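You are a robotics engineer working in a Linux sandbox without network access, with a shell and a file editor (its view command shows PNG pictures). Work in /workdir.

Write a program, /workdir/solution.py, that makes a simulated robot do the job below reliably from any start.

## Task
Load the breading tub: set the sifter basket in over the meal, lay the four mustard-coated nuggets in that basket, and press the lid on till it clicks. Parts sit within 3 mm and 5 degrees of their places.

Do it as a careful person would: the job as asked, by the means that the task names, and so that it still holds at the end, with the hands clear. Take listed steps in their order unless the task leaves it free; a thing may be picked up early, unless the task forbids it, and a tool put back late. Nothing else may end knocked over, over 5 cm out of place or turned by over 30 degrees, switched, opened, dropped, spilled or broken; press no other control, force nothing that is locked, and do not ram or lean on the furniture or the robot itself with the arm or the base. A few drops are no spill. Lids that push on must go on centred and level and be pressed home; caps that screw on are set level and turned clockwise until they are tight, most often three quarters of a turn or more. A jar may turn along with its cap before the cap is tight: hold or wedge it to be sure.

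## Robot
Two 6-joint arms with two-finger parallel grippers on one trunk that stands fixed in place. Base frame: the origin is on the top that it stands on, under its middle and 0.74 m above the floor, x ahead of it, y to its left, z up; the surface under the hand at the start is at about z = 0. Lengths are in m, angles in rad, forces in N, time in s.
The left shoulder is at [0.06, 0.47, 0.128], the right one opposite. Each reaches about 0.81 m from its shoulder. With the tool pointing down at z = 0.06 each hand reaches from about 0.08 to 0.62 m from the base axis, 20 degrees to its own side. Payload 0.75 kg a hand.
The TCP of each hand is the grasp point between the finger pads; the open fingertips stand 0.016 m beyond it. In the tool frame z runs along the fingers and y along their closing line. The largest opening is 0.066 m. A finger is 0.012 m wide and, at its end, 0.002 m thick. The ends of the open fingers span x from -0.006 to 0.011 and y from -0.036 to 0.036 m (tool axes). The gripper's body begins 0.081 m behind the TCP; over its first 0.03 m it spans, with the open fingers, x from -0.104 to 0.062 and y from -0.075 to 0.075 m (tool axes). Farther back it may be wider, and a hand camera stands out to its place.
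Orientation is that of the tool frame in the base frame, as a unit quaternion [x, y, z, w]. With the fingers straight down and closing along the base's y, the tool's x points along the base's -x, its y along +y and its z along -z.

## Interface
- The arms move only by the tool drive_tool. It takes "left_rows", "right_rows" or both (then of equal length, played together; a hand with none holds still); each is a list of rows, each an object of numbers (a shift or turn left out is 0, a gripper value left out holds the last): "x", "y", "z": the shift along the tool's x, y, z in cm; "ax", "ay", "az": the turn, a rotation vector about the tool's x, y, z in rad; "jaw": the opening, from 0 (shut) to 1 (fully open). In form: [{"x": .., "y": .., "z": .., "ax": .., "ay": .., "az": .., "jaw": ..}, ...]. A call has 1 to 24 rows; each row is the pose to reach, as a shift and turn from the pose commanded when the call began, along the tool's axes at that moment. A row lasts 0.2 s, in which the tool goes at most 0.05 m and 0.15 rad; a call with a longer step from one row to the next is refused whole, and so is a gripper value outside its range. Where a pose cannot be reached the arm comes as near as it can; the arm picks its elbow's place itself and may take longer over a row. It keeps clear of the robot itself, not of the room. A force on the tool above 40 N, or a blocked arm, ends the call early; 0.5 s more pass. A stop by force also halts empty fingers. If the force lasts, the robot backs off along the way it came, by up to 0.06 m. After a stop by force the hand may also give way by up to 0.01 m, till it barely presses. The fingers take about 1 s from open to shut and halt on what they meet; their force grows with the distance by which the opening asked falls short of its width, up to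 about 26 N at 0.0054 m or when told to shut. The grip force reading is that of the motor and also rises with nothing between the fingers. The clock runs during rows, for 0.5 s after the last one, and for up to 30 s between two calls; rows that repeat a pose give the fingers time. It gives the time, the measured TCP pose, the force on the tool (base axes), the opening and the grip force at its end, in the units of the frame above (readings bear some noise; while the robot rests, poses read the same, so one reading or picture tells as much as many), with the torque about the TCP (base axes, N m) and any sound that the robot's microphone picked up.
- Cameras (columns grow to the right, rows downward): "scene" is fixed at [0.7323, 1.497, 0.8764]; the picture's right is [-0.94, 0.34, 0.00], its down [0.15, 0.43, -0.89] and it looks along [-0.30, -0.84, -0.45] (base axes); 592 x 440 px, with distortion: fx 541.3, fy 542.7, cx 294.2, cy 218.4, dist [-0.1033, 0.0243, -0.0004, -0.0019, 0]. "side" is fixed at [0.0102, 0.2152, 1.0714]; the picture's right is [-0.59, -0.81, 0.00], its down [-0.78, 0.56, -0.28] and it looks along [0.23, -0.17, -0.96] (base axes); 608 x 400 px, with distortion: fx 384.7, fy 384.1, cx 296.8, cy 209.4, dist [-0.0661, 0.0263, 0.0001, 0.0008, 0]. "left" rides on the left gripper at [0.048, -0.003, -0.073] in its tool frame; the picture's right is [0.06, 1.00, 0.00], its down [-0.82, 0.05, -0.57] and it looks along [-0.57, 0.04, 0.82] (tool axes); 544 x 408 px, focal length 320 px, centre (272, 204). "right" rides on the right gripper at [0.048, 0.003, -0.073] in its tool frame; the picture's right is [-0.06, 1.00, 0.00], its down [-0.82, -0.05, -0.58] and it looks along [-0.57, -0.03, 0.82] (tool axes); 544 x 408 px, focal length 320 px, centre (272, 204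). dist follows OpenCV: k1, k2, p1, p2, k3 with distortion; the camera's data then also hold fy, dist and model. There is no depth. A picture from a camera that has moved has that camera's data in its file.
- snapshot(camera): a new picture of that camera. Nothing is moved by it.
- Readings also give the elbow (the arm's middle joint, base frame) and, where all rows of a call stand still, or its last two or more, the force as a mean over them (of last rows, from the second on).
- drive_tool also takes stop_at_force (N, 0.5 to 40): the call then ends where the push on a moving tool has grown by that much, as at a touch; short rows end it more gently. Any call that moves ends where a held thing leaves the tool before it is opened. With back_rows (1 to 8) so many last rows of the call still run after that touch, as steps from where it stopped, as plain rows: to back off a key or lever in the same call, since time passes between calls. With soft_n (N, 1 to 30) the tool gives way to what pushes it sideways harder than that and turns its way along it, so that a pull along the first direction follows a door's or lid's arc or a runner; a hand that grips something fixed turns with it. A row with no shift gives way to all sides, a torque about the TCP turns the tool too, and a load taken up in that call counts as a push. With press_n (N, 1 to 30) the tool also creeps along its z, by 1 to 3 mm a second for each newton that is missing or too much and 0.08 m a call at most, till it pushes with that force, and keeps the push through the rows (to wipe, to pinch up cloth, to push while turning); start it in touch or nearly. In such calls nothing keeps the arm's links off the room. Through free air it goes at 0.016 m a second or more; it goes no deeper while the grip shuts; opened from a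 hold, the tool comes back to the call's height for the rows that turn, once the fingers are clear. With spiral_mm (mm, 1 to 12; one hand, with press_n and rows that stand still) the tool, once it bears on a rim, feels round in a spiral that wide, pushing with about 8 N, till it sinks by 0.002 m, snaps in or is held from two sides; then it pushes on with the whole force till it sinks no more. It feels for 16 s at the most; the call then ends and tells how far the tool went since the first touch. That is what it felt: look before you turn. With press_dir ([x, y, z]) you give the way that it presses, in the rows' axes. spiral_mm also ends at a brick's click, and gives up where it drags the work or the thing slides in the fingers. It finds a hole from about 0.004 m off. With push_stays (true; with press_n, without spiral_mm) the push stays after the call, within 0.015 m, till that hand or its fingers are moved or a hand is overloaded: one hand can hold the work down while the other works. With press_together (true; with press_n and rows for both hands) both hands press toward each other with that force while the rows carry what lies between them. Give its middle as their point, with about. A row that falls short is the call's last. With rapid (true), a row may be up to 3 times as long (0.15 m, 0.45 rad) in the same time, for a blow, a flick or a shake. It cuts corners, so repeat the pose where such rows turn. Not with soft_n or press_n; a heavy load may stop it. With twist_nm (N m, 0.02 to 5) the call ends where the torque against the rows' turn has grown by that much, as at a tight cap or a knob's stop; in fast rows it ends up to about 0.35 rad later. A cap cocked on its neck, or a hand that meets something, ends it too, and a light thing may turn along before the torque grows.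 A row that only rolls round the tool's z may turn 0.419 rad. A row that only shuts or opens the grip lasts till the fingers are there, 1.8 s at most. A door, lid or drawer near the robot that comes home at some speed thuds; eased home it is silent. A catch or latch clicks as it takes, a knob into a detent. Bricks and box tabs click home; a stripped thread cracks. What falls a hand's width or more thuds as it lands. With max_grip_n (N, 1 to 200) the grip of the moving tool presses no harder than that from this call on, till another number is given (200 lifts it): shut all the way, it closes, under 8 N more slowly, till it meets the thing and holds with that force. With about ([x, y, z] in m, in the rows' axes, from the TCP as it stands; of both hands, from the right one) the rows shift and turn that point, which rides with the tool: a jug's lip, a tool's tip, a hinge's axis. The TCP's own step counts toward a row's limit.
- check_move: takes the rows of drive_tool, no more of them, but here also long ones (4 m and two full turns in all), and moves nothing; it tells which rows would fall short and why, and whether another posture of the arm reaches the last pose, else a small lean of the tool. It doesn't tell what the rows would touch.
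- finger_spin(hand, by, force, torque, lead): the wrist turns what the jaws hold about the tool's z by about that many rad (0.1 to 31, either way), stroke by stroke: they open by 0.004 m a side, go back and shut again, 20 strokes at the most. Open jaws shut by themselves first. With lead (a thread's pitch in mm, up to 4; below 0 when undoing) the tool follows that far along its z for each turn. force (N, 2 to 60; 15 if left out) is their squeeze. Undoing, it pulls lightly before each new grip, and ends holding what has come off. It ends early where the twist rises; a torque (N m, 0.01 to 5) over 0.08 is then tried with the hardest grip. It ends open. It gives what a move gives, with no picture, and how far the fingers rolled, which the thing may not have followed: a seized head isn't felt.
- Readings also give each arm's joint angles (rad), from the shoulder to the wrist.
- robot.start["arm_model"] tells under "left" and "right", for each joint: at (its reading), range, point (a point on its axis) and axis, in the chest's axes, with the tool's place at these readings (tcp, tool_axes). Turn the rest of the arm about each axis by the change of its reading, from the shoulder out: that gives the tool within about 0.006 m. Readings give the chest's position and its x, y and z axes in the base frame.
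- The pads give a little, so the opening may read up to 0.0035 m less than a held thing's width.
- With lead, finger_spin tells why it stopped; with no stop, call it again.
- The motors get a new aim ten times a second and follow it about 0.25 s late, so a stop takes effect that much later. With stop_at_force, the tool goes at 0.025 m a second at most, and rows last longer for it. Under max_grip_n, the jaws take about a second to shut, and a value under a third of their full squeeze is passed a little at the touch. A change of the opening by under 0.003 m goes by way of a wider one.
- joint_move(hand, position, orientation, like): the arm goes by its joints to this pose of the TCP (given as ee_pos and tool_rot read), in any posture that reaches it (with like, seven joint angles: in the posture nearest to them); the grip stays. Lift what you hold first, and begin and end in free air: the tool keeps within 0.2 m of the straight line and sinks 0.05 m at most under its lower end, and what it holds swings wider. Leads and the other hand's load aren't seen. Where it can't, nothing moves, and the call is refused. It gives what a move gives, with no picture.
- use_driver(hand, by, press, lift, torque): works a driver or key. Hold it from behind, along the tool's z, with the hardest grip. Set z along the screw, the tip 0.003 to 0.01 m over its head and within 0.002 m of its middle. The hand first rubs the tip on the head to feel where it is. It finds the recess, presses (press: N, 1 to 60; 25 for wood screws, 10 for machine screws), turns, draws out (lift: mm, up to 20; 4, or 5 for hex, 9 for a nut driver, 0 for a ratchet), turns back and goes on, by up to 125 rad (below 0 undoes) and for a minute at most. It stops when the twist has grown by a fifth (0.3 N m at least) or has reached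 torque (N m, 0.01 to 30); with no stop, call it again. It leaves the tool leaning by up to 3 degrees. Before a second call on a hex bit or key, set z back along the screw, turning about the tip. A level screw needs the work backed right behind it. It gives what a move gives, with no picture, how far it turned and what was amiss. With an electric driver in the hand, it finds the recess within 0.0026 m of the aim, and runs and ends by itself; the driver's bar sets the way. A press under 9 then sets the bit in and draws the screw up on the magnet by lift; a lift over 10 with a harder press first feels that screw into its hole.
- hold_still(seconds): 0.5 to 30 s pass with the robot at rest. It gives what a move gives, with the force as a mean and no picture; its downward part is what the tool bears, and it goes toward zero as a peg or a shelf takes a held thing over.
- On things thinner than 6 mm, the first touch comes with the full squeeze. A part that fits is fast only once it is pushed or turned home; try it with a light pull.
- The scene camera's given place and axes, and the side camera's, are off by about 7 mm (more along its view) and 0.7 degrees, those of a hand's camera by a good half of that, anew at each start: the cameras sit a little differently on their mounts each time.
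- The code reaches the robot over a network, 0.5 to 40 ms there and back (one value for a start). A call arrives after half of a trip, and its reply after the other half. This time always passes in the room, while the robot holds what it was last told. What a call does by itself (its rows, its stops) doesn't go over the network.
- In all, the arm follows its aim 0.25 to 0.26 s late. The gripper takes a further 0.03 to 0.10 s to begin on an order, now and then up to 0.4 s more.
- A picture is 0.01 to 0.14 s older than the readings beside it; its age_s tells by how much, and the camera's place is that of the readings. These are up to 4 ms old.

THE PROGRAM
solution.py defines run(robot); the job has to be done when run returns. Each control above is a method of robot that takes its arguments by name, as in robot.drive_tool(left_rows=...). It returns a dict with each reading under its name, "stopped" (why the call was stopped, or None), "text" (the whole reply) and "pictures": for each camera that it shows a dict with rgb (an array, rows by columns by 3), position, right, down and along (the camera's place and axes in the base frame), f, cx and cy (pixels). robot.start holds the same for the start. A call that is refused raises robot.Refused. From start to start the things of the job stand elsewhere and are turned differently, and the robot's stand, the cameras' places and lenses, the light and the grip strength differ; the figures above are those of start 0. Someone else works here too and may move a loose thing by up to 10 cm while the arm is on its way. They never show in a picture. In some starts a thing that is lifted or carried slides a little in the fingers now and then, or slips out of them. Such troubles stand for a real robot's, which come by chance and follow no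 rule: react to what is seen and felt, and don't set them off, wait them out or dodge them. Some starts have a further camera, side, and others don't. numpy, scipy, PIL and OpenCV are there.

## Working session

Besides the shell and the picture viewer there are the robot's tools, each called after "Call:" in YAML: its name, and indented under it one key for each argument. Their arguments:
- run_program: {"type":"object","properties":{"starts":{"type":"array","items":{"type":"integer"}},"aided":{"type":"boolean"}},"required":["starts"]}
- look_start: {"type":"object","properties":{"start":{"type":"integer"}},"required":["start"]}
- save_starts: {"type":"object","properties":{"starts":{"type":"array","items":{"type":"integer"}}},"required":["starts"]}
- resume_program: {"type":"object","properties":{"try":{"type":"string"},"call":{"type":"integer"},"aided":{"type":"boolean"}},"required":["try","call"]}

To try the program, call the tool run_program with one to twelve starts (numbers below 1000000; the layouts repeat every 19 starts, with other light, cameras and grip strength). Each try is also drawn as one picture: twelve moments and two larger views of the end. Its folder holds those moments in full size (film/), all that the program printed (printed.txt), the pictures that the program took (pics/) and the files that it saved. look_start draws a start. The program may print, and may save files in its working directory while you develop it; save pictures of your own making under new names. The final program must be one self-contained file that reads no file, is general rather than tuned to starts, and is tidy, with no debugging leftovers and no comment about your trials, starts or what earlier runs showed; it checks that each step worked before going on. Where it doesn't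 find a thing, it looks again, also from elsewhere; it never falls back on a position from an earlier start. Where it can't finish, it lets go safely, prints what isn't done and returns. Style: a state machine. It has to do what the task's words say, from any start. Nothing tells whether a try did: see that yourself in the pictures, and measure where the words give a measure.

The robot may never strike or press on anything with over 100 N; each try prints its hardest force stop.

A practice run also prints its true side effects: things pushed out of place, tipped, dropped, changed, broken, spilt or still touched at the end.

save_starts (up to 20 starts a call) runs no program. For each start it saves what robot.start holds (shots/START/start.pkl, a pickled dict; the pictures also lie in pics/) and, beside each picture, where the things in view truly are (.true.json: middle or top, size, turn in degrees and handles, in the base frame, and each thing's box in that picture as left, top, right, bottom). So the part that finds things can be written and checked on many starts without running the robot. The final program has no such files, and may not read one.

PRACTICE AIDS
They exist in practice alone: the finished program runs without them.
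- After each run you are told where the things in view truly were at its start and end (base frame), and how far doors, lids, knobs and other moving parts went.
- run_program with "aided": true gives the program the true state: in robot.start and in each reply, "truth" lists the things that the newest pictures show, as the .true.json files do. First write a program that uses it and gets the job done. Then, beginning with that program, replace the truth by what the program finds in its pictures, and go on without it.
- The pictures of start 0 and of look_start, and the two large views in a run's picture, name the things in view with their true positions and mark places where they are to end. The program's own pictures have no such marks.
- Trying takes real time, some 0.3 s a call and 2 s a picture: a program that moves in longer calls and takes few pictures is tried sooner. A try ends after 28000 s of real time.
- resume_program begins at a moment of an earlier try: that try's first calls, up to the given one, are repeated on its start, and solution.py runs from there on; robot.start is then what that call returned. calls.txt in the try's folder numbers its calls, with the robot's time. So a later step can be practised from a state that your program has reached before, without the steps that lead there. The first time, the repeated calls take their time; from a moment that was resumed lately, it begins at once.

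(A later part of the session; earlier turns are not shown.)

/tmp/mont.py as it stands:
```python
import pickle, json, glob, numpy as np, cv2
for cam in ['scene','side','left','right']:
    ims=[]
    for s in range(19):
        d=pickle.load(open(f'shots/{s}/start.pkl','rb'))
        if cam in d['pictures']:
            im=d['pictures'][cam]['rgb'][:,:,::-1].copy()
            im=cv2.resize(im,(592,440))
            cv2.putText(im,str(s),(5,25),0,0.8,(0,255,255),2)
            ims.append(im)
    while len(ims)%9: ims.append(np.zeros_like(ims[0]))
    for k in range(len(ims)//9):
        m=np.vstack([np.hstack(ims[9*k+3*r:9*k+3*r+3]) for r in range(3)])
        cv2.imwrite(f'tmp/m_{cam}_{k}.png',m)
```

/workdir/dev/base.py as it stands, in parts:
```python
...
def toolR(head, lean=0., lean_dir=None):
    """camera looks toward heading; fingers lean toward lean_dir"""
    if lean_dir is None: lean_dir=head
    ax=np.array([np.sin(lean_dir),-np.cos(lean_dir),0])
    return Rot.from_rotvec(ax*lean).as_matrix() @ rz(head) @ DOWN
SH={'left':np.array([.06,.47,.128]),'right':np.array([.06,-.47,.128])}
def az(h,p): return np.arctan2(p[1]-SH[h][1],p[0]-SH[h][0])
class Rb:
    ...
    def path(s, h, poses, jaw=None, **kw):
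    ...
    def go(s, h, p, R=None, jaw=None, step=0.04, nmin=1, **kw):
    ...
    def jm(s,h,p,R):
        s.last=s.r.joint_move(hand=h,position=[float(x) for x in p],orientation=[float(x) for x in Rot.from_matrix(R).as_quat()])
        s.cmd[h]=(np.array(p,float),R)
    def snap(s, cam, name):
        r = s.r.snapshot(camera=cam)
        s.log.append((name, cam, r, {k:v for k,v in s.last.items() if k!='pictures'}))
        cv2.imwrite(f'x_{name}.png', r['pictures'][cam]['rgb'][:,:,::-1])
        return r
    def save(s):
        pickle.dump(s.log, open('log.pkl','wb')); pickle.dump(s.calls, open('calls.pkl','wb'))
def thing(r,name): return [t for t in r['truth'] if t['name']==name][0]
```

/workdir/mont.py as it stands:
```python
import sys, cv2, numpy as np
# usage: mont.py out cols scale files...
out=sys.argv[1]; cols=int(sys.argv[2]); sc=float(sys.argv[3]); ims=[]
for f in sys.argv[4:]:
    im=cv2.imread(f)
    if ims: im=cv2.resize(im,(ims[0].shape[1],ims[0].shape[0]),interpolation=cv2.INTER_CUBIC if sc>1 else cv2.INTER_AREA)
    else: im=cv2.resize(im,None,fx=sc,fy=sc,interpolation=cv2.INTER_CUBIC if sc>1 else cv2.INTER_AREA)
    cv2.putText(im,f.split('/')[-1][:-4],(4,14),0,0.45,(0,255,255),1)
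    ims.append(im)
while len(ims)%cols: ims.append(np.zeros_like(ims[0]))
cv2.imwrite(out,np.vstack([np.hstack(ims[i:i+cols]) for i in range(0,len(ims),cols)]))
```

Call:
run_program:
  starts: [0]
  aided: true

```text
start 0: the program ran to its end; ended at 77 s after 70 calls; force stops 0; side effects: none; picture: runs/003_start0/film.png
truly, at the start (base frame, m): breading tub middle [0.305, -0.096, 0.046], turned -123.0 degrees; sifter basket middle [0.321, 0.143, 0.032], turned 89.0 degrees; mustard-coated catfish nugget middle [0.331, -0.294, 0.016], turned 100.0 degrees; mustard-coated catfish nugget middle [0.178, -0.312, 0.011], turned -85.0 degrees; mustard-coated catfish nugget middle [0.43, -0.318, 0.016], turned -147.0 degrees; mustard-coated catfish nugget middle [0.323, -0.421, 0.016], turned -59.0 degrees; breading tub lid middle [0.303, 0.38, 0.028], turned -88.0 degrees; square glass dish middle [0.355, -0.355, 0.014], turned -90.0 degrees; green drying board middle [0.355, 0.258, 0.004], turned -88.0 degrees; breading tub leaflet middle [0.602, -0.128, 0.133], turned -96.0 degrees
truly, at the end (base frame, m): breading tub middle [0.305, -0.096, 0.046], turned -123.0 degrees; sifter basket middle [0.321, 0.143, 0.032], turned 89.0 degrees; mustard-coated catfish nugget middle [0.331, -0.294, 0.016], turned 100.0 degrees; mustard-coated catfish nugget middle [0.178, -0.312, 0.011], turned -85.0 degrees; mustard-coated catfish nugget middle [0.43, -0.318, 0.016], turned -147.0 degrees; mustard-coated catfish nugget middle [0.323, -0.421, 0.016], turned -59.0 degrees; breading tub lid middle [0.303, 0.38, 0.028], turned -88.0 degrees; green drying board middle [0.355, 0.258, 0.004], turned -88.0 degrees; breading tub leaflet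 middle [0.602, -0.128, 0.133], turned -96.0 degrees; square glass dish middle [0.355, -0.355, 0.014], turned -90.0 degrees
, -12.5, 1.8]
1 [0. 8. 0.] [ -3.6   7.  -24.4] [2.3 1.1 0.2] [5.1, -12.8, 0.5]
1 [ 0. 10.  0.] [ -3.1   9.1 -25.2] [2.3 1.1 0.2] [4.6, -12.3, 1.2]
1 [0. 8. 0.] [ -3.1   9.2 -25.1] [2.3 1.1 0.2] [1.0, -4.6, -1.4]
1 [0. 6. 0.] [ -2.8   8.9 -22.6] [2.3 1.1 0.2] [-2.7, 4.6, -3.0]
1 [0. 4. 0.] [ -2.2   7.4 -16.9] [1.8 0.9 0.2] [-3.8, 8.3, -2.8]
1 [0. 2. 0.] [ -1.8   5.7 -13.6] [1.5 0.8 0.1] [-4.1, 11.9, -2.7]
1 [0. 0. 0.] [ -1.1   4.5 -13.5] [1.6 0.7 0.1] [-4.2, 10.6, -1.7]
1 [ 0. -2.  0.] [ -0.3   2.8 -13.6] [1.7 0.8 0.3] [-3.8, 11.5, -2.7]
1 [ 0. -4.  0.] [  0.7   0.3 -13.4] [1.5 0.8 0.3] [-4.7, 12.4, -2.9]
1 [ 0. -2.  0.] [  0.9  -0.1 -13.3] [1.5 0.8 0.3] [0.8, -0.5, 1.3]
1 [0. 0. 0.] [  0.4   0.7 -17.2] [1.7 0.9 0.3] [4.0, -8.2, 1.7]
2 [0. 0. 2.] [  0.    1.4 -17.7] [1.9 1.  0.3] [-0.5, 0.9, -1.4]
2 [0. 0. 4.] [ -0.2   1.7 -17.8] [2.1 1.  0.2] [0.9, -2.1, -1.0]
2 [0. 0. 6.] [ -0.7   2.7 -18.2] [2.3 1.1 0.2] [-2.0, 3.5, -3.5]
2 [0. 0. 8.] [ -0.7   2.7 -15.3] [2.3 1.1 0.2] [-2.9, 5.9, -3.0]
2 [ 0.  0. 10.] [ -0.4   2.7 -12.3] [2.2 1.  0.2] [-2.4, 5.6, -2.9]
2 [0. 0. 8.] [ -0.4   2.6 -12.1] [2.2 1.  0.2] [-1.2, 3.4, -2.0]
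2 [0. 0. 6.] [  0.1   0.9 -11.2] [1.8 0.9 0.3] [4.1, -7.9, 2.7]
2 [0. 0. 4.] [  0.6   0.3 -11.7] [1.6 0.7 0.3] [3.3, -7.3, 2.1]
2 [0. 0. 2.] [  0.6   0.5 -14.7] [1.6 0.7 0.3] [4.7, -7.4, 2.9]
2 [0. 0. 0.] [  0.1   0.7 -17.4] [1.7 0.8 0.3] [4.0, -8.0, 2.0]
2 [ 0.  0. -2.] [  0.3   0.5 -18.6] [1.7 0.8 0.3] [3.4, -7.3, 2.5]
2 [ 0.  0. -4.] [  0.2   0.8 -21.9] [1.8 0.9 0.2] [3.5, -7.9, 2.8]
2 [ 0.  0. -2.] [ -0.2   1.3 -22.2] [1.9 1.  0.3] [0.2, -0.7, -0.8]
2 [0. 0. 0.] [ -0.8   2.3 -22.6] [2.2 1.  0.2] [-1.6, 3.8, -3.6]
plain [0. 0. 0.] [ -0.3   0.9 -18.4] [1.7 0.9 0.3] [3.4, -9.3, 3.4]
dither [0. 0. 0.] [ -0.6   1.7 -19.3] [1.9 1.  0.3] [-0.1, 0.5, 0.0]
plain [0. 0. 0.] [ -0.3   1.3 -25.7] [2.5 1.2 0.2] [7.0, -13.8, 2.0]
dither [0. 0. 0.] [ -1.1   2.3 -24.4] [2.6 1.2 0.2] [0.4, 2.1, -1.2]
plain [0. 0. 0.] [ -0.7   3.8 -21.7] [2.1 1.1 0.1] [-2.7, 6.0, -2.9]
dither [0. 0. 0.] [ -0.5   2.5 -17.9] [1.7 0.9 0.3] [-1.0, 3.2, -1.2]
plain [0. 0. 0.] [ -3.1   1.6 -17.2] [1.9 0.8 0. ] [0.1, 0.6, -0.6]
dither [0. 0. 0.] [ -1.6   2.1 -17.1] [ 1.9  0.8 -0.1] [-1.6, 4.5, -1.0]
plain [0. 0. 0.] [ -1.4   2.5 -12.3] [1.5 0.6 0.2] [-3.2, 11.1, -2.9]
dither [0. 0. 0.] [ -1.4   1.7 -13.3] [ 1.5  0.6 -0.2] [-0.2, 2.7, -0.6]
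plain [0. 0. 0.] [ -3.    0.6 -15.1] [ 1.6  0.7 -0.1] [2.6, -6.9, 2.6]
dither [0. 0. 0.] [ -0.5   1.6 -15.4] [ 1.6  0.7 -0.1] [0.4, -1.1, 0.3]
```

```bash
cd /workdir; cat > dev/kin.py <<'E'
import numpy as np, pickle
from scipy.spatial.transform import Rotation as Rot
from scipy.optimize import least_squares
AM=pickle.load(open('/workdir/shots/0/start.pkl','rb'))['arm_model']
def fk(h,q,AM=AM):
    m=AM[h]; R=np.eye(3); t=np.zeros(3)
    for i in range(7):
        a=np.array(m['axis'][i],float)
        if not a.any(): continue
        a/=np.linalg.norm(a); Ri=Rot.from_rotvec(a*(q[i]-m['at'][i])).as_matrix(); c=np.array(m['point'][i])
        t=t+R@(c-Ri@c); R=R@Ri
    return R@np.array(m['tcp'])+t+[0,0,.128], R@np.array(m['tool_axes']).T
def ik(h,p,R,q0):
    def f(x):
        q=np.insert(x,2,0); a,b=fk(h,q)
        return np.r_[a-p,0.2*Rot.from_matrix(b@R.T).as_rotvec()]
    return np.insert(least_squares(f,np.delete(q0,2)).x,2,0)
E
head -32 runs/003_start0/printed.txt | cut -c1-150; python3 - <<'E'
import sys; sys.path.insert(0,'dev')
from kin import *
np.set_printoptions(precision=1,suppress=True,linewidth=160)
C=pickle.load(open('runs/003_start0/calls.pkl','rb'))
for h,(p,R),r in C[:62]:
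    q=np.array(r[h+'_joint angles']); qc=ik(h,p,R,q)
    print(r['time'],np.delete(qc,2)*1000,np.delete(q-qc,2)*1000,(fk(h,q)[0]-r[h+'_ee_pos'])*1000, r[h+'_wrist_force'])
E
```

```text
time: 2.8
left_ee_pos: [0.3051, -0.0945, 0.1529]
left_tool_rot: [0.532, 0.819, -0.119, 0.179]
left_wrist_force: [0.7, -2.2, 2.2]
left_moment: [0.03, 0.08, 0.04]
left_width: 0.0662
left_gripper_force: 0.0
left_joint angles: [1.161, 0.665, 0.0, 0.885, 0.0, 1.162, 0.009]
left_elbow: [0.151, 0.2569, 0.3304]
right_ee_pos: [0.3017, -0.399, 0.2456]
right_tool_rot: [-0.148, 0.989, -0.001, -0.009]
right_wrist_force: [3.6, 1.0, 3.0]
right_moment: [-0.04, 0.0, -0.11]
right_width: 0.0662
right_gripper_force: 0.2
right_joint angles: [0.286, -0.34, 0.0, 1.864, 0.0, 1.637, -0.01]
right_elbow: [0.0171, -0.4823, 0.4317]
chest position: [0.0002, 0.0, 0.128]
chest axes: [[1.0, 0.0, 0.0], [0.0, 1.0, 0.0], [0.0, 0.0, 1.0]]
init [0. 0. 0.] [ 0.1  1.5 -7.1] [0.8 0.6 0.5] [0.7, -2.2, 2.2]
hold [0. 0. 0.] [-0.1  1.5 -8.3] [0.9 0.7 0.5] [0.0, -1.2, 2.1]
0 [2. 0. 0.] [ -0.3   1.8 -12.2] [1.3 0.8 0.3] [-3.7, 8.9, -2.2]
0 [4. 0. 0.] [ -0.1   1.4 -14.3] [1.5 0.8 0.1] [-5.6, 11.6, -2.4]
0 [6. 0. 0.] [  1.5   1.6 -14.2] [1.5 0.8 0.1] [-5.9, 10.6, -2.6]
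0 [8. 0. 0.] [  4.2   1.5 -14.1] [1.5 0.6 0.2] [-5.5, 11.6, -3.3]
0 [10.  0.  0.] [  5.8   1.4 -14. ] [1.5 0.8 0.1] [-6.8, 11.4, -3.5]
0 [8. 0. 0.] [  5.9   1.4 -14. ] [1.5 0.8 0.1] [-5.1, 11.1, -1.9]
0 [6. 0. 0.] [  6.    1.2 -13.9] [1.5 0.7 0.1] [0.9, -1.8, 0.8]
0 [4. 0. 0.] [  5.9   1.3 -14.9] [1.5 0.6 0.2] [3.6, -5.9, 2.1]
0 [2. 0. 0.] [  4.6   1.8 -17.8] [1.8 0.8 0.3] [4.6, -8.0, 2.3]
0 [0. 0. 0.] [  2.5   1.2 -18.4] [1.7 0.9 0.3] [4.2, -8.1, 1.6]
0 [-2.  0.  0.] [  0.7   1.1 -21.4] [2.1 1.  0.3] [4.5, -10.3, 2.6]
7.2 [1158.8  660.2  872.5    1.7 1159.7   -4.5] [ 2.2 11.8 14.5 -1.7  2.3  9.5] [ 0.3  0.2 -0.9] [-3.7, 8.9, -2.2]
7.9 [1155.4  664.4  865.     3.3 1162.9   -8.3] [ 5.6 10.6 18.  -3.3  1.1 10.3] [0.3 0.2 0.8] [-5.6, 11.6, -2.4]
8.7 [1152.   668.7  857.4    4.9 1166.3  -12. ] [ 7.  10.3 22.6 -2.9 -0.3 10. ] [-0.5  0.2 -0.8] [-5.9, 10.6, -2.6]
9.4 [1148.5  673.1  849.6    6.5 1169.7  -15.7] [ 5.5 10.9 17.4 -3.5 -0.7  8.7] [ 0.2 -0.3  0.7] [-5.5, 11.6, -3.3]
10.2 [1145.1  677.5  841.7    8.1 1173.2  -19.4] [ 6.9 10.5 20.3 -5.1 -0.2 10.4] [-0.1  0.1 -0.3] [-6.8, 11.4, -3.5]
10.9 [1148.5  673.1  849.6    6.5 1169.7  -15.7] [ 3.5 14.9 12.4 -3.5  3.3  6.7] [-0.2  0.1 -0.3] [-5.1, 11.1, -1.9]
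11.6 [1152.   668.7  857.4    4.9 1166.3  -12. ] [ 0.  19.3  4.6 -1.9  4.7  3. ] [-0.2  0.  -0.2] [0.9, -1.8, 0.8]
12.4 [1155.4  664.4  865.     3.3 1162.9   -8.3] [-3.4 23.6  1.  -0.3  5.1 -0.7] [-0.1  0.  -0.5] [3.6, -5.9, 2.1]
13.1 [1158.8  660.2  872.5    1.7 1159.7   -4.5] [-4.8 27.8  1.5  0.3  4.3 -0.5] [-0.1 -0.2 -0.3] [4.6, -8.0, 2.3]
13.9 [1162.3  656.1  879.8    0.  1156.5   -0.8] [-5.3 29.9 -3.8  2.   5.5 -1.2] [ 0.3 -0.4  0.9] [4.2, -8.1, 1.6]
14.6 [1165.8  652.   887.    -1.6 1153.3    3. ] [-4.8 34.   0.   1.6  5.7 -1. ] [-0.4  0.2 -0. ] [4.5, -10.3, 2.6]
15.3 [1169.2  648.   894.1   -3.3 1150.3    6.8] [-5.2 38.   0.9  1.3  4.7 -1.8] [-0.1 -0.2  0.1] [5.4, -11.9, 1.9]
16.1 [1165.8  652.   887.    -1.6 1153.3    3. ] [-1.8 34.  10.  -0.4  1.7  4. ] [-0.   0.1 -0.2] [4.3, -8.2, 0.7]
16.8 [1162.3  656.1  879.8    0.  1156.5   -0.8] [ 1.7 29.9 17.2 -2.   2.5  7.8] [-0.1  0.  -0.4] [-1.0, 2.4, -3.2]
17.6 [1160.8  646.7  896.4    0.7 1149.3   -2.4] [ 3.2 39.3  2.6 -2.7  4.7  9.4] [ 0.  -0.2 -0.5] [5.0, -12.6, 1.6]
18.3 [1159.3  637.4  912.6    1.5 1142.3   -4.1] [ 4.7 37.6  3.4 -3.5  2.7  9.1] [-0.1 -0.1  0.9] [5.5, -13.5, 1.0]
19.1 [1157.8  628.4  928.4    2.2 1135.5   -5.8] [ 6.2 38.6  1.6 -4.2  4.5 10.8] [ 0.1 -0.1 -0.1] [5.4, -12.5, 1.8]
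19.8 [1156.2  619.5  943.9    2.9 1128.9   -7.5] [ 5.8 38.5  2.1 -2.9  5.1 10.5] [ 0.6  0.3 -0.3] [5.1, -12.8, 0.5]
20.5 [1154.7  610.8  959.1    3.7 1122.4   -9.2] [ 6.3 38.2  2.9 -3.7  3.6  9.2] [0.  0.  0.6] [4.6, -12.3, 1.2]
21.3 [1156.2  619.5  943.9    2.9 1128.9   -7.5] [ 4.8 29.5 18.1 -2.9 -2.9  7.5] [ 0.  -0.1  0.5] [1.0, -4.6, -1.4]
22.0 [1157.8  628.4  928.4    2.2 1135.5   -5.8] [ 3.2 20.6 26.6 -2.2 -2.5  5.8] [-0.3  0.2  0.1] [-2.7, 4.6, -3.0]
22.8 [1159.3  637.4  912.6    1.5 1142.3   -4.1] [ 1.7 11.6 26.4 -1.5 -2.3  4.1] [-0.2  0.  -0.1] [-3.8, 8.3, -2.8]
23.5 [1160.8  646.7  896.4    0.7 1149.3   -2.4] [ 0.2  6.3 25.6 -0.7 -1.3  4.4] [ 0.1  0.1 -0. ] [-4.1, 11.9, -2.7]
24.2 [1162.3  656.1  879.8    0.  1156.5   -0.8] [-1.3  3.9 31.2 -0.  -2.5  2.8] [-0.1  0.4 -0.7] [-4.2, 10.6, -1.7]
25.0 [1163.8  665.7  862.8   -0.7 1163.9    0.9] [-2.8  2.3 31.2  0.7 -2.9  2.1] [-0.2  0.3  0.4] [-3.8, 11.5, -2.7]
25.7 [1165.3  675.5  845.3   -1.4 1171.5    2.5] [-4.3  6.5 23.7  1.4 -0.5  0.5] [-0.   0.1  0.3] [-4.7, 12.4, -2.9]
26.5 [1163.8  665.7  862.8   -0.7 1163.9    0.9] [-2.8 16.3  4.2  0.7  5.1  2.1] [ 0.1 -0.1  1.1] [0.8, -0.5, 1.3]
27.2 [1162.3  656.1  879.8    0.  1156.5   -0.8] [-1.3 27.9  0.2 -0.   5.5  3.8] [ 0.2 -0.  -0.6] [4.0, -8.2, 1.7]
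28.0 [1162.3  656.5  872.4    0.  1163.4   -0.8] [-0.3 25.5  7.6 -0.   2.6  3.8] [-0.3 -0.3  0.8] [-0.5, 0.9, -1.4]
28.7 [1162.3  656.9  864.9    0.  1170.5   -0.8] [-0.3 25.1 15.1 -0.  -1.5  3.8] [-0.3 -0.1  0.7] [0.9, -2.1, -1.0]
29.4 [1162.3  657.5  857.2    0.  1177.6   -0.8] [-0.3 24.5 22.8 -0.  -1.6  3.8] [-0.3  0.1  0.5] [-2.0, 3.5, -3.5]
30.2 [1162.3  658.1  849.4    0.  1184.8   -0.8] [-0.3 23.9 21.6 -0.   0.2  3.8] [-0.3  0.2  0.3] [-2.9, 5.9, -3.0]
30.9 [1162.3  658.9  841.4    0.  1192.    -0.8] [-0.3 23.1 18.6 -0.  -0.   3.8] [-0.4 -0.5  1. ] [-2.4, 5.6, -2.9]
31.7 [1162.3  658.1  849.4    0.  1184.8   -0.8] [-0.3 23.9 10.6 -0.   7.2  3.8] [-0.4 -0.4  0.8] [-1.2, 3.4, -2.0]
32.4 [1162.3  657.5  857.2    0.  1177.6   -0.8] [-0.3 24.5  2.8 -0.   5.4  3.8] [-0.2 -0.2  0.6] [4.1, -7.9, 2.7]
33.2 [1162.3  656.9  864.9    0.  1170.5   -0.8] [-0.3 25.1 -0.9 -0.   5.5  3.8] [-0.5 -0.1  0.1] [3.3, -7.3, 2.1]
33.9 [1162.3  656.5  872.4    0.  1163.4   -0.8] [-0.3 25.5  0.6 -0.   4.6  3.8] [-0.5 -0.2  0.3] [4.7, -7.4, 2.9]
34.6 [1162.3  656.1  879.8    0.  1156.5   -0.8] [-0.3 25.9  1.2 -0.   4.5  3.8] [-0.1 -0.2  0.6] [4.0, -8.0, 2.0]
35.4 [1162.3  655.7  887.     0.  1149.5   -0.8] [-0.3 26.3 -0.  -0.   7.5  3.8] [-0.4  0.3 -0.2] [3.4, -7.3, 2.5]
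36.1 [1162.3  655.5  894.1    0.  1142.7   -0.8] [-0.3 26.5  2.9 -0.   4.3  3.8] [-0.3 -0.   0.1] [3.5, -7.9, 2.8]
36.9 [1162.3  655.7  887.     0.  1149.5   -0.8] [-0.3 26.3 10.  -0.   0.5  3.8] [-0.2  0.   0.2] [0.2, -0.7, -0.8]
37.6 [1162.3  656.1  879.8    0.  1156.5   -0.8] [-0.3 25.9 17.2 -0.   0.5  3.8] [-0.1  0.2 -0. ] [-1.6, 3.8, -3.6]
38.4 [1161.1  666.8  839.3    0.6 1186.2   -2. ] [ 0.9 15.2 29.7 -0.6 -4.2  5. ] [-0.2  0.  -0.4] [-2.8, 7.8, -3.2]
39.1 [1162.3  656.1  879.8    0.  1156.5   -0.8] [-0.3 25.9  5.2 -0.   4.5  3.8] [0.  0.2 0. ] [3.4, -9.3, 3.4]
42.2 [1162.3  656.1  879.8    0.  1156.5   -0.8] [-0.3 24.9  8.2 -2.   4.5  5.8] [0.4 0.1 0.4] [-0.1, 0.5, 0.0]
43.0 [1164.5  685.8  814.8   -1.  1191.7    1.6] [-2.5  7.2 25.2 -1.  -1.7  3.4] [ 0.4 -0.  -0.4] [-3.9, 10.7, -2.9]
43.7 [1162.3  656.1  879.8    0.  1156.5   -0.8] [-0.3 36.9  8.2 -2.   2.5  5.8] [ 0.3  0.  -0.4] [7.0, -13.8, 2.0]
46.9 [1162.3  656.1  879.8    0.  1156.5   -0.8] [-0.3 29.9 14.2 -2.   4.5  5.8] [0.5 0.5 0.2] [0.4, 2.1, -1.2]
47.6 [1132.4  639.   933.2   14.4 1120.3  -33.9] [ 5.6 38.   5.8 -5.4  3.7 10.9] [-0.5  0.1 -0.2] [6.0, -13.2, 0.9]
48.4 [1162.3  656.1  879.8    0.  1156.5   -0.8] [-1.3 18.9 28.2  2.  -4.5  0.8] [-0.4 -0.1 -0.4] [-2.7, 6.0, -2.9]
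51.5 [1162.3  656.1  879.8    0.  1156.5   -0.8] [-0.3 18.9 15.2 -2.   0.5  5.8] [ 0.1 -0.1  0.4] [-1.0, 3.2, -1.2]
52.4 [1188.8  660.7  870.2  -12.5 1161.6   28.1] [-1.8 13.3 24.8  2.5 -0.6 -2.1] [-0.4  0.1  0.1] [-3.3, 5.5, -1.9]
53.1 [1162.3  656.1  879.8    0.  1156.5   -0.8] [ 5.7 18.9 14.2 -2.   4.5  5.8] [-0.9 -0.2 -0.3] [0.1, 0.6, -0.6]
56.2 [1162.3  656.1  879.8    0.  1156.5   -0.8] [ 1.7 18.9 14.2 -0.   4.5 -1.2] [-0.5  0.1 -0.4] [-1.6, 4.5, -1.0]
57.0 [1204.7  622.9  979.5  -20.8 1090.3   47.1] [-0.7 38.1  3.5  3.8  3.7 -5.1] [0.8 0.4 0.4] [4.8, -12.2, 0.7]
57.7 [1162.3  656.1  879.8    0.  1156.5   -0.8] [ 1.7 10.9 15.2 -3.   4.5  5.8] [-0.3  0.2 -0.7] [-3.2, 11.1, -2.9]
60.9 [1162.3  656.1  879.8    0.  1156.5   -0.8] [-0.3 11.9 12.2  2.   2.5 -2.2] [0.3 0.3 1. ] [-0.2, 2.7, -0.6]
61.6 [1179.   666.7  871.4   -7.9 1154.2   17.5] [-6.   5.3 22.6  4.9  2.8 -7.5] [-0.   0.4 -0.3] [-3.3, 8.1, -1.2]
62.3 [1162.3  656.1  879.8    0.  1156.5   -0.8] [ 3.7 17.9 12.2 -2.   0.5  2.8] [ 0.5  0.3 -0.7] [2.6, -6.9, 2.6]
65.5 [1162.3  656.1  879.8    0.  1156.5   -0.8] [-0.3 17.9 14.2  2.  -1.5 -2.2] [-0.4 -0.  -1. ] [0.4, -1.1, 0.3]
67.8 [  442.4  -308.6  1904.8   856.2  1211.7 -1304.6] [  0.6  17.6   4.2 -10.2  -0.7   2.6] [-0.2  0.2 -0.1] [3.8, -2.4, 2.8]
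70.4 [1051.7  503.6  770.7   -0.4 1868.  -519.3] [ -0.7  -2.6  42.3   2.4 -14.    9.3] [ 0.1 -0.3  0.2] [-4.9, -9.7, -4.3]
```

```bash
cd /workdir/runs/003_start0; python3 ../../mont.py ../../tmp/a.png 3 1 x_g1.png x_g2.png x_g3.png
```

```text
(no output)
```

View /workdir/tmp/a.png

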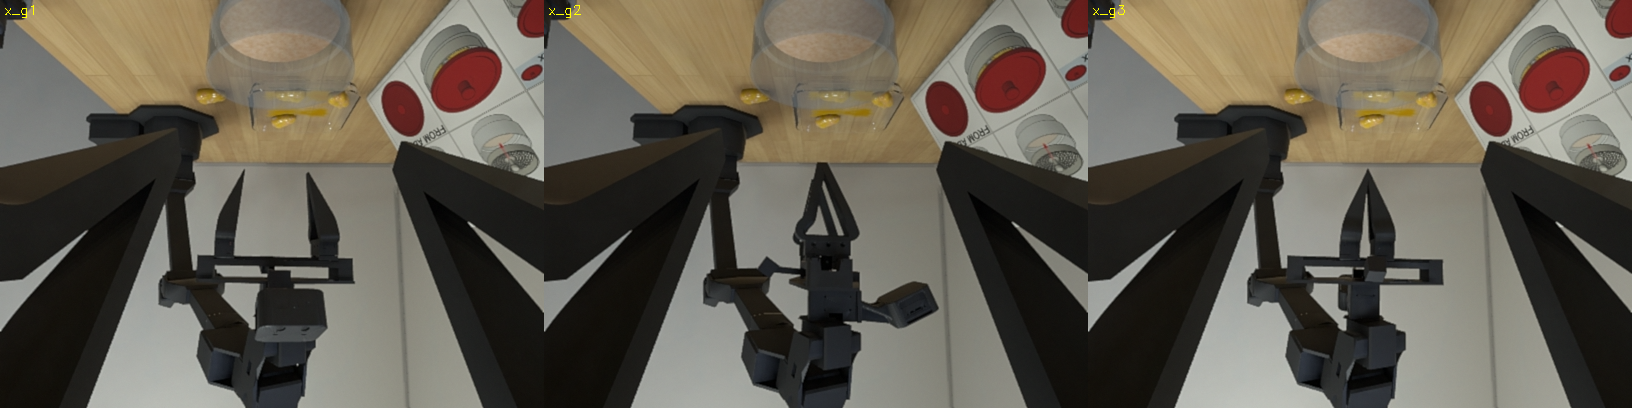

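```bash
cd /workdir; cat > dev/e2.py <<'E'
def run(robot):
    b=Rb(robot); b.quiet=True
    T=robot.start
    tub=np.array(thing(T,'breading tub')['centre']); bas=np.array(thing(T,'sifter basket')['centre']); lid=np.array(thing(T,'breading tub lid')['centre'])
    rng=np.random.default_rng(int(tub[0]*1000))
    park={'left':[0.3,0.45,0.28],'right':[0.3,-0.45,0.28]}
    for h in SH: b.jm(h,park[h],toolR(0))
    def reach(h,p,R):
        return np.linalg.norm(p-0.2*R[:,2]-SH[h])
    for h in SH:
        sg=1 if h=='left' else -1
        n=0
        while n<16:
            p=np.array([rng.uniform(.16,.42),sg*rng.uniform(-.1,.5),rng.uniform(.15,.24)])
            R=toolR(az(h,p)+rng.uniform(-1,1),rng.uniform(0,.55),az(h,p))
            if not .3<reach(h,p,R)<.58: continue
            n+=1
            b.go(h,p,R)
            for k in range(2):
                d=rng.normal(size=3); d*=0.02/np.linalg.norm(d)
                b.go(h,p+d,R@Rot.from_rotvec(rng.normal(size=3)*.03).as_matrix(),nmin=3)
        b.go(h,park[h],toolR(0))
    CAM=np.array([.048,0,-.073])
    def view(h,c,head,lean,dist,name,pix=0.28):
        R=toolR(head,lean); a=0.6-pix
        d=R@np.array([-np.sin(a),0,np.cos(a)])
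        p=c-d*dist-R@CAM
        if reach(h,p,R)>.595 or p[2]<c[2]+0.035: print('skip',name); return
        q=b.cmd[h][0].copy(); q[2]=max(q[2],p[2],.15); b.go(h,q); q2=p.copy(); q2[2]=q[2]; b.go(h,q2,R); b.go(h,p,R)
        b.snap(h,name)
    V=[(0,0,.27),(0,0,.17),(.5,.3,.2),(-.5,.5,.22),(0,.7,.25),(0,-.25,.25)]
    for i,(dh,l,d) in enumerate(V): view('left',bas,az('left',bas)+dh,l,d,f'bas{i}')
    for i,(dh,l,d) in enumerate([(0,0,.3),(0,0,.17),(-.8,.3,.22),(.8,.5,.22)]): view('left',lid,az('left',lid)+dh,l,d,f'lid{i}')
    b.go('left',park['left'],toolR(0))
    V=[(0,0,.3),(0,-.2,.25),(.4,.3,.28),(-.3,.5,.28),(0,.7,.3),(0,.3,.22)]
    for i,(dh,l,d) in enumerate(V): view('right',tub+[0,0,.03],az('right',tub)+dh,l,d,f'tub{i}')
    b.save()
E
cat dev/base.py dev/e2.py > solution.py
```

```text
(no output)
```

Call:
run_program:
  starts: [0,6,14]
  aided: true

```text
start 0: the program ran to its end; ended at 207 s after 165 calls; force stops 0; side effects: none; picture: runs/004_start0/film.png
truly, at the start (base frame, m): breading tub middle [0.305, -0.096, 0.046], turned -123.0 degrees; sifter basket middle [0.321, 0.143, 0.032], turned 89.0 degrees; mustard-coated catfish nugget middle [0.331, -0.294, 0.016], turned 100.0 degrees; mustard-coated catfish nugget middle [0.178, -0.312, 0.011], turned -85.0 degrees; mustard-coated catfish nugget middle [0.43, -0.318, 0.016], turned -147.0 degrees; mustard-coated catfish nugget middle [0.323, -0.421, 0.016], turned -59.0 degrees; breading tub lid middle [0.303, 0.38, 0.028], turned -88.0 degrees; square glass dish middle [0.355, -0.355, 0.014], turned -90.0 degrees; green drying board middle [0.355, 0.258, 0.004], turned -88.0 degrees; breading tub leaflet middle [0.602, -0.128, 0.133], turned -96.0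 degrees
truly, at the end (base frame, m): breading tub middle [0.345, -0.139, 0.046], turned -126.0 degrees; sifter basket middle [0.321, 0.143, 0.032], turned 89.0 degrees; mustard-coated catfish nugget middle [0.331, -0.294, 0.016], turned 100.0 degrees; mustard-coated catfish nugget middle [0.178, -0.312, 0.011], turned -85.0 degrees; mustard-coated catfish nugget middle [0.43, -0.318, 0.016], turned -147.0 degrees; mustard-coated catfish nugget middle [0.323, -0.421, 0.016], turned -59.0 degrees; breading tub lid middle [0.303, 0.38, 0.028], turned -88.0 degrees; square glass dish middle [0.355, -0.355, 0.014], turned -90.0 degrees; green drying board middle [0.355, 0.258, 0.004], turned -88.0 degrees; breading tub leaflet middle [0.602, -0.128, 0.133], turned -96.0 degrees

start 6: the program ran to its end; ended at 201 s after 165 calls; force stops 0; side effects: none; picture: runs/004_start6/film.png
truly, at the start (base frame, m): breading tub middle [0.309, -0.083, 0.046], turned 3.0 degrees; sifter basket middle [0.246, 0.191, 0.032], turned -173.0 degrees; mustard-coated catfish nugget middle [0.153, 0.033, 0.011], turned -15.0 degrees; mustard-coated catfish nugget middle [0.236, -0.29, 0.016], turned 50.0 degrees; mustard-coated catfish nugget middle [0.309, -0.261, 0.016], turned 16.0 degrees; mustard-coated catfish nugget middle [0.178, -0.388, 0.011], turned 17.0 degrees; breading tub lid middle [0.285, 0.46, 0.028], turned 61.0 degrees; square glass dish middle [0.305, -0.305, 0.014], turned -90.0 degrees; green drying board middle [0.305, 0.327, 0.004], turned -89.0 degrees; breading tub leaflet middle [0.552, 0.058, 0.133], turned -90.0 degrees
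truly, at the end (base frame, m): breading tub middle [0.309, -0.083, 0.046], turned 3.0 degrees; sifter basket middle [0.246, 0.191, 0.032], turned -173.0 degrees; mustard-coated catfish nugget middle [0.153, 0.033, 0.011], turned -15.0 degrees; mustard-coated catfish nugget middle [0.236, -0.29, 0.016], turned 50.0 degrees; mustard-coated catfish nugget middle [0.309, -0.261, 0.016], turned 16.0 degrees; mustard-coated catfish nugget middle [0.178, -0.388, 0.011], turned 17.0 degrees; breading tub lid middle [0.285, 0.46, 0.028], turned 61.0 degrees; square glass dish middle [0.305, -0.305, 0.014], turned -90.0 degrees; green drying board middle [0.305, 0.327, 0.004], turned -89.0 degrees; breading tub leaflet middle [0.552, 0.058, 0.133], turned -90.0 degrees

start 14: the program ran to its end; ended at 208 s after 165 calls; force stops 0; side effects: none; picture: runs/004_start14/film.png
truly, at the start (base frame, m): breading tub middle [0.254, -0.102, 0.046], turned 154.0 degrees; sifter basket middle [0.379, 0.245, 0.032], turned -90.0 degrees; mustard-coated catfish nugget middle [0.295, -0.286, 0.016], turned 121.0 degrees; mustard-coated catfish nugget middle [0.419, -0.532, 0.011], turned 42.0 degrees; mustard-coated catfish nugget middle [0.453, -0.203, 0.011], turned 88.0 degrees; mustard-coated catfish nugget middle [0.326, -0.422, 0.016], turned -139.0 degrees; breading tub lid middle [0.368, 0.454, 0.028], turned -94.0 degrees; green drying board middle [0.353, 0.264, 0.004], turned -90.0 degrees; square glass dish middle [0.355, -0.355, 0.014], turned -90.0 degrees; breading tub leaflet middle [0.612, -0.12, 0.133], turned -91.0 degrees
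truly, at the end (base frame, m): breading tub middle [0.254, -0.102, 0.046], turned 154.0 degrees; sifter basket middle [0.379, 0.245, 0.032], turned -90.0 degrees; mustard-coated catfish nugget middle [0.295, -0.286, 0.016], turned 121.0 degrees; mustard-coated catfish nugget middle [0.419, -0.532, 0.011], turned 42.0 degrees; mustard-coated catfish nugget middle [0.453, -0.203, 0.011], turned 88.0 degrees; mustard-coated catfish nugget middle [0.326, -0.422, 0.016], turned -139.0 degrees; breading tub lid middle [0.368, 0.454, 0.028], turned -94.0 degrees; square glass dish middle [0.355, -0.355, 0.014], turned -90.0 degrees; green drying board middle [0.353, 0.264, 0.004], turned -90.0 degrees; breading tub leaflet middle [0.612, -0.12, 0.133], turned -91.0 degrees
```

```bash
cd /workdir; python3 - <<'E'
import sys; sys.path.insert(0,'dev')
from kin import *
np.set_printoptions(precision=3,suppress=True,linewidth=160)
C=pickle.load(open('runs/004_start0/calls.pkl','rb'))
last=None
for i,(h,(p,R),r) in enumerate(C):
    t=[t for t in r['truth'] if t['name']=='breading tub']
    if t and t[0]['centre']!=last:
        last=t[0]['centre']; print(i,r['time'],last,h,r['left_ee_pos'],r['right_ee_pos'], C[i-1][2]['left_ee_pos'],C[i-1][2]['right_ee_pos'])
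# friction bands
def pts(h,q):
    p,R=fk(h,q); return p,R
for run in ['004_start0','004_start6','004_start14']:
    C=pickle.load(open(f'runs/{run}/calls.pkl','rb'))
    for H in ['left','right']:
        D=[];prev=None
        for h,(p,R),r in C:
            if h!=H: continue
            q=np.array(r[h+'_joint angles']); qc=ik(h,p,R,q)
            if prev is not None:
                e1=np.pi/2-0.197-q[1]; e2=e1-(q[3]-0.197); a=.3059*np.cos(e1); b=.3*np.cos(e2)
                sh=np.array([.06,.47 if h=='left' else -.47]); c=np.linalg.norm(p[:2]-sh)-a-b
                D.append((np.delete(q-qc,2)*1000,np.delete(q-prev[0],2)*1000,np.delete(qc-prev[1],2)*1000,a,b,c,np.linalg.norm(p-prev[2])))
            prev=(q,qc,p)
        E=np.array([d[0] for d in D]); dq=np.array([d[1] for d in D]); F=np.array([[1,d[3],d[4],d[5]] for d in D]); L=np.array([d[6] for d in D])
        out=[]
        for j in range(6):
            for s in (1,-1):
                m=(dq[:,j]*s>3)&(L<0.045)
                cols={1:[0,1,3],2:[0,3],4:[0,3]}.get(j,[0])
                X=F[m][:,cols]; co=np.linalg.lstsq(X,E[m,j],rcond=None)[0]
                out.append(f"j{j+1}{'+' if s>0 else '-'} {np.round(co,0)} sd{np.std(X@co-E[m,j]):.1f}")
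        print(run,H,' | '.join(out))
E
```

```text
0 4.9 [0.305, -0.096, 0.046] left [0.3432, 0.3154, 0.1849] [0.3022, -0.4491, 0.2762] [0.2978, 0.4492, 0.2739] [0.2689, -0.1516, 0.1936]
21 36.2 [0.345, -0.139, 0.046] left [0.2504, -0.0529, 0.1555] [0.3003, -0.4496, 0.2752] [0.3659, 0.3025, 0.215] [0.3004, -0.4495, 0.2752]
004_start0 left j1+ [-4.] sd2.9 | j1- [4.] sd2.9 | j2+ [ 2. 33. 15.] sd3.9 | j2- [16. 83. 60.] sd2.3 | j3+ [  7. -83.] sd4.3 | j3- [21. -9.] sd3.8 | j4+ [-2.] sd4.3 | j4- [5.] sd2.5 | j5+ [-3. 54.] sd3.8 | j5- [-1. 82.] sd3.6 | j6+ [-6.] sd4.3 | j6- [5.] sd5.3
004_start0 right j1+ [-2.] sd3.1 | j1- [4.] sd2.5 | j2+ [   5.   25. -126.] sd6.9 | j2- [  14.   19. -198.] sd17.9 | j3+ [ 11. 121.] sd26.1 | j3- [  33. -233.] sd21.7 | j4+ [-2.] sd2.9 | j4- [0.] sd4.5 | j5+ [ -8. 176.] sd12.4 | j5- [  -7. -123.] sd22.1 | j6+ [-4.] sd7.8 | j6- [6.] sd4.5
004_start6 left j1+ [-7.] sd4.0 | j1- [6.] sd2.6 | j2+ [ 3. 24. -8.] sd2.6 | j2- [19. 86. -3.] sd1.8 | j3+ [ 3. -5.] sd3.7 | j3- [21.  5.] sd5.2 | j4+ [-2.] sd3.0 | j4- [4.] sd2.8 | j5+ [-5. 32.] sd4.2 | j5- [-3. 81.] sd2.7 | j6+ [-8.] sd4.4 | j6- [6.] sd4.0
004_start6 right j1+ [-5.] sd3.0 | j1- [7.] sd4.3 | j2+ [  1.  51. -82.] sd13.4 | j2- [-27.  -3. 642.] sd25.5 | j3+ [  47. -323.] sd52.8 | j3- [  60. -595.] sd45.1 | j4+ [-6.] sd6.1 | j4- [-0.] sd9.9 | j5+ [-37. 514.] sd27.3 | j5- [-19.  89.] sd39.2 | j6+ [-3.] sd14.2 | j6- [8.] sd7.9
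004_start14 left j1+ [-6.] sd2.3 | j1- [4.] sd2.6 | j2+ [ 3. 36. -1.] sd3.5 | j2- [ 20.  78. -38.] sd3.3 | j3+ [ 2. 32.] sd5.5 | j3- [18. 51.] sd5.9 | j4+ [-2.] sd2.2 | j4- [5.] sd2.5 | j5+ [-4. 15.] sd3.4 | j5- [ 1. 66.] sd3.7 | j6+ [-8.] sd4.4 | j6- [6.] sd4.7
004_start14 right j1+ [-4.] sd3.6 | j1- [2.] sd4.4 | j2+ [  7.  23. -33.] sd3.8 | j2- [15. 84. 84.] sd5.0 | j3+ [  2. -55.] sd5.1 | j3- [ 19. -10.] sd6.7 | j4+ [-1.] sd4.7 | j4- [2.] sd3.6 | j5+ [-1. 44.] sd4.5 | j5- [ 1. 58.] sd5.2 | j6+ [-7.] sd5.7 | j6- [2.] sd6.1
```

```bash
cd /workdir; python3 - <<'E'
import sys; sys.path.insert(0,'dev')
from kin import *
np.set_printoptions(precision=3,suppress=True,linewidth=160)
for run in ['004_start0','004_start6']:
    C=pickle.load(open(f'runs/{run}/calls.pkl','rb')); n=0
    for i,(h,(p,R),r) in enumerate(C):
        e=np.array(r[h+'_ee_pos'])-p
        if np.linalg.norm(e)>0.024:
            n+=1
            if n<5: print(run,i,h,p,e,r[h+'_joint angles'],[l for l in r['text'].split('\n') if not l.startswith(('left_','right_','chest','time'))])
    print(n)
E
cat runs/004_start*/printed.txt; ls runs/004_start0
```

```text
0
0
calls.pkl
calls.txt
film
film.png
log.pkl
pics
printed.txt
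solution.py
x_bas0.png
x_bas1.png
x_bas2.png
x_bas3.png
x_bas4.png
x_bas5.png
x_lid0.png
x_lid1.png
x_lid2.png
x_lid3.png
x_tub0.png
x_tub1.png
x_tub2.png
x_tub3.png
x_tub4.png
x_tub5.png
```

```bash
cd /workdir; python3 - <<'E'
import sys; sys.path.insert(0,'dev')
from kin import *
np.set_printoptions(precision=3,suppress=True,linewidth=160)
for run in ['004_start0','004_start6']:
    C=pickle.load(open(f'runs/{run}/calls.pkl','rb')); n=0
    for i,(h,(p,R),r) in enumerate(C):
        q=np.array(r[h+'_joint angles']); qc=ik(h,p,R,q)
        if np.abs(q-qc).max()>0.05 and n<8:
            n+=1
            print(run,i,h,p,np.array(r[h+'_ee_pos'])-p,q,q-qc,[l for l in r['text'].split('\n') if not l.startswith(('left','right','chest','time'))])
E
cd runs/004_start14;  python3 ../../mont.py ../../tmp/a.png 4 0.8 x_*.png
```

```text
004_start0 133 right [ 0.306 -0.094  0.288] [-0.006 -0.006 -0.007] [0.995 0.548 0.    0.6   0.    2.192 0.003] [ 0.004 -0.145  0.     0.296 -0.    -0.153  0.004] []
004_start0 134 right [ 0.306 -0.094  0.243] [-0.003 -0.002 -0.015] [0.995 0.494 0.    0.876 0.    1.983 0.002] [ 0.004 -0.024  0.     0.092 -0.    -0.057  0.003] []
004_start0 135 right [ 0.306 -0.094  0.248] [-0.004 -0.004 -0.017] [0.995 0.492 0.    0.869 0.    1.998 0.002] [ 0.004 -0.035  0.     0.118 -0.    -0.066  0.003] []
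004_start0 138 right [ 0.288 -0.19   0.248] [-0.003 -0.004 -0.01 ] [ 0.792 -0.176  0.     1.763  0.176  1.309 -0.618] [-0.004 -0.016  0.     0.05   0.006 -0.033 -0.005] []
004_start0 141 right [ 0.207 -0.177  0.226] [-0.003 -0.006 -0.008] [ 1.272 -0.405  0.     2.093 -0.314  1.037  0.688] [ 0.006 -0.026  0.     0.051 -0.013 -0.033  0.023] []
004_start0 145 right [ 0.272 -0.147  0.208] [-0.006 -0.009 -0.013] [ 0.991 -0.134  0.     1.864 -0.002  1.103  0.003] [ 0.    -0.035  0.     0.082 -0.002 -0.057  0.004] []
004_start0 146 right [ 0.272 -0.147  0.199] [-0.003 -0.005 -0.006] [ 0.991 -0.122  0.     1.859 -0.002  1.086  0.003] [ 0.    -0.027  0.     0.052 -0.002 -0.045  0.004] []
004_start6 133 right [ 0.31  -0.081  0.288] [-0.005 -0.012 -0.009] [0.995 0.583 0.    0.539 0.002 2.196 0.005] [-0.004 -0.171  0.     0.343  0.002 -0.173  0.006] []
004_start6 134 right [ 0.31  -0.081  0.243] [-0.003 -0.008 -0.015] [0.993 0.515 0.    0.841 0.002 1.976 0.005] [-0.006 -0.086  0.     0.2    0.002 -0.125  0.006] []
004_start6 135 right [ 0.31  -0.081  0.248] [-0.004 -0.01  -0.018] [0.995 0.511 0.    0.838 0.002 1.99  0.005] [-0.004 -0.104  0.     0.24   0.002 -0.14   0.006] []
004_start6 136 right [ 0.293 -0.177  0.248] [-0.006 -0.007 -0.014] [ 0.812 -0.164  0.     1.766  0.169  1.267 -0.614] [-0.    -0.046  0.     0.098  0.001 -0.076 -0.009] []
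004_start6 137 right [ 0.293 -0.177  0.248] [-0.006 -0.008 -0.014] [ 0.812 -0.164  0.     1.77   0.171  1.265 -0.616] [-0.    -0.046  0.     0.102  0.003 -0.078 -0.011] []
004_start6 138 right [ 0.293 -0.177  0.248] [-0.006 -0.008 -0.014] [ 0.812 -0.164  0.     1.77   0.171  1.265 -0.616] [-0.    -0.046  0.     0.102  0.003 -0.078 -0.011] []
004_start6 139 right [ 0.211 -0.165  0.248] [-0.006 -0.008 -0.012] [ 1.279 -0.389  0.     2.026 -0.314  1.063  0.67 ] [ 0.019 -0.047  0.     0.09  -0.029 -0.068  0.042] []
004_start6 140 right [ 0.211 -0.165  0.226] [-0.005 -0.01  -0.011] [ 1.279 -0.389  0.     2.098 -0.335  0.997  0.703] [ 0.019 -0.052  0.     0.091 -0.039 -0.062  0.051] []
```

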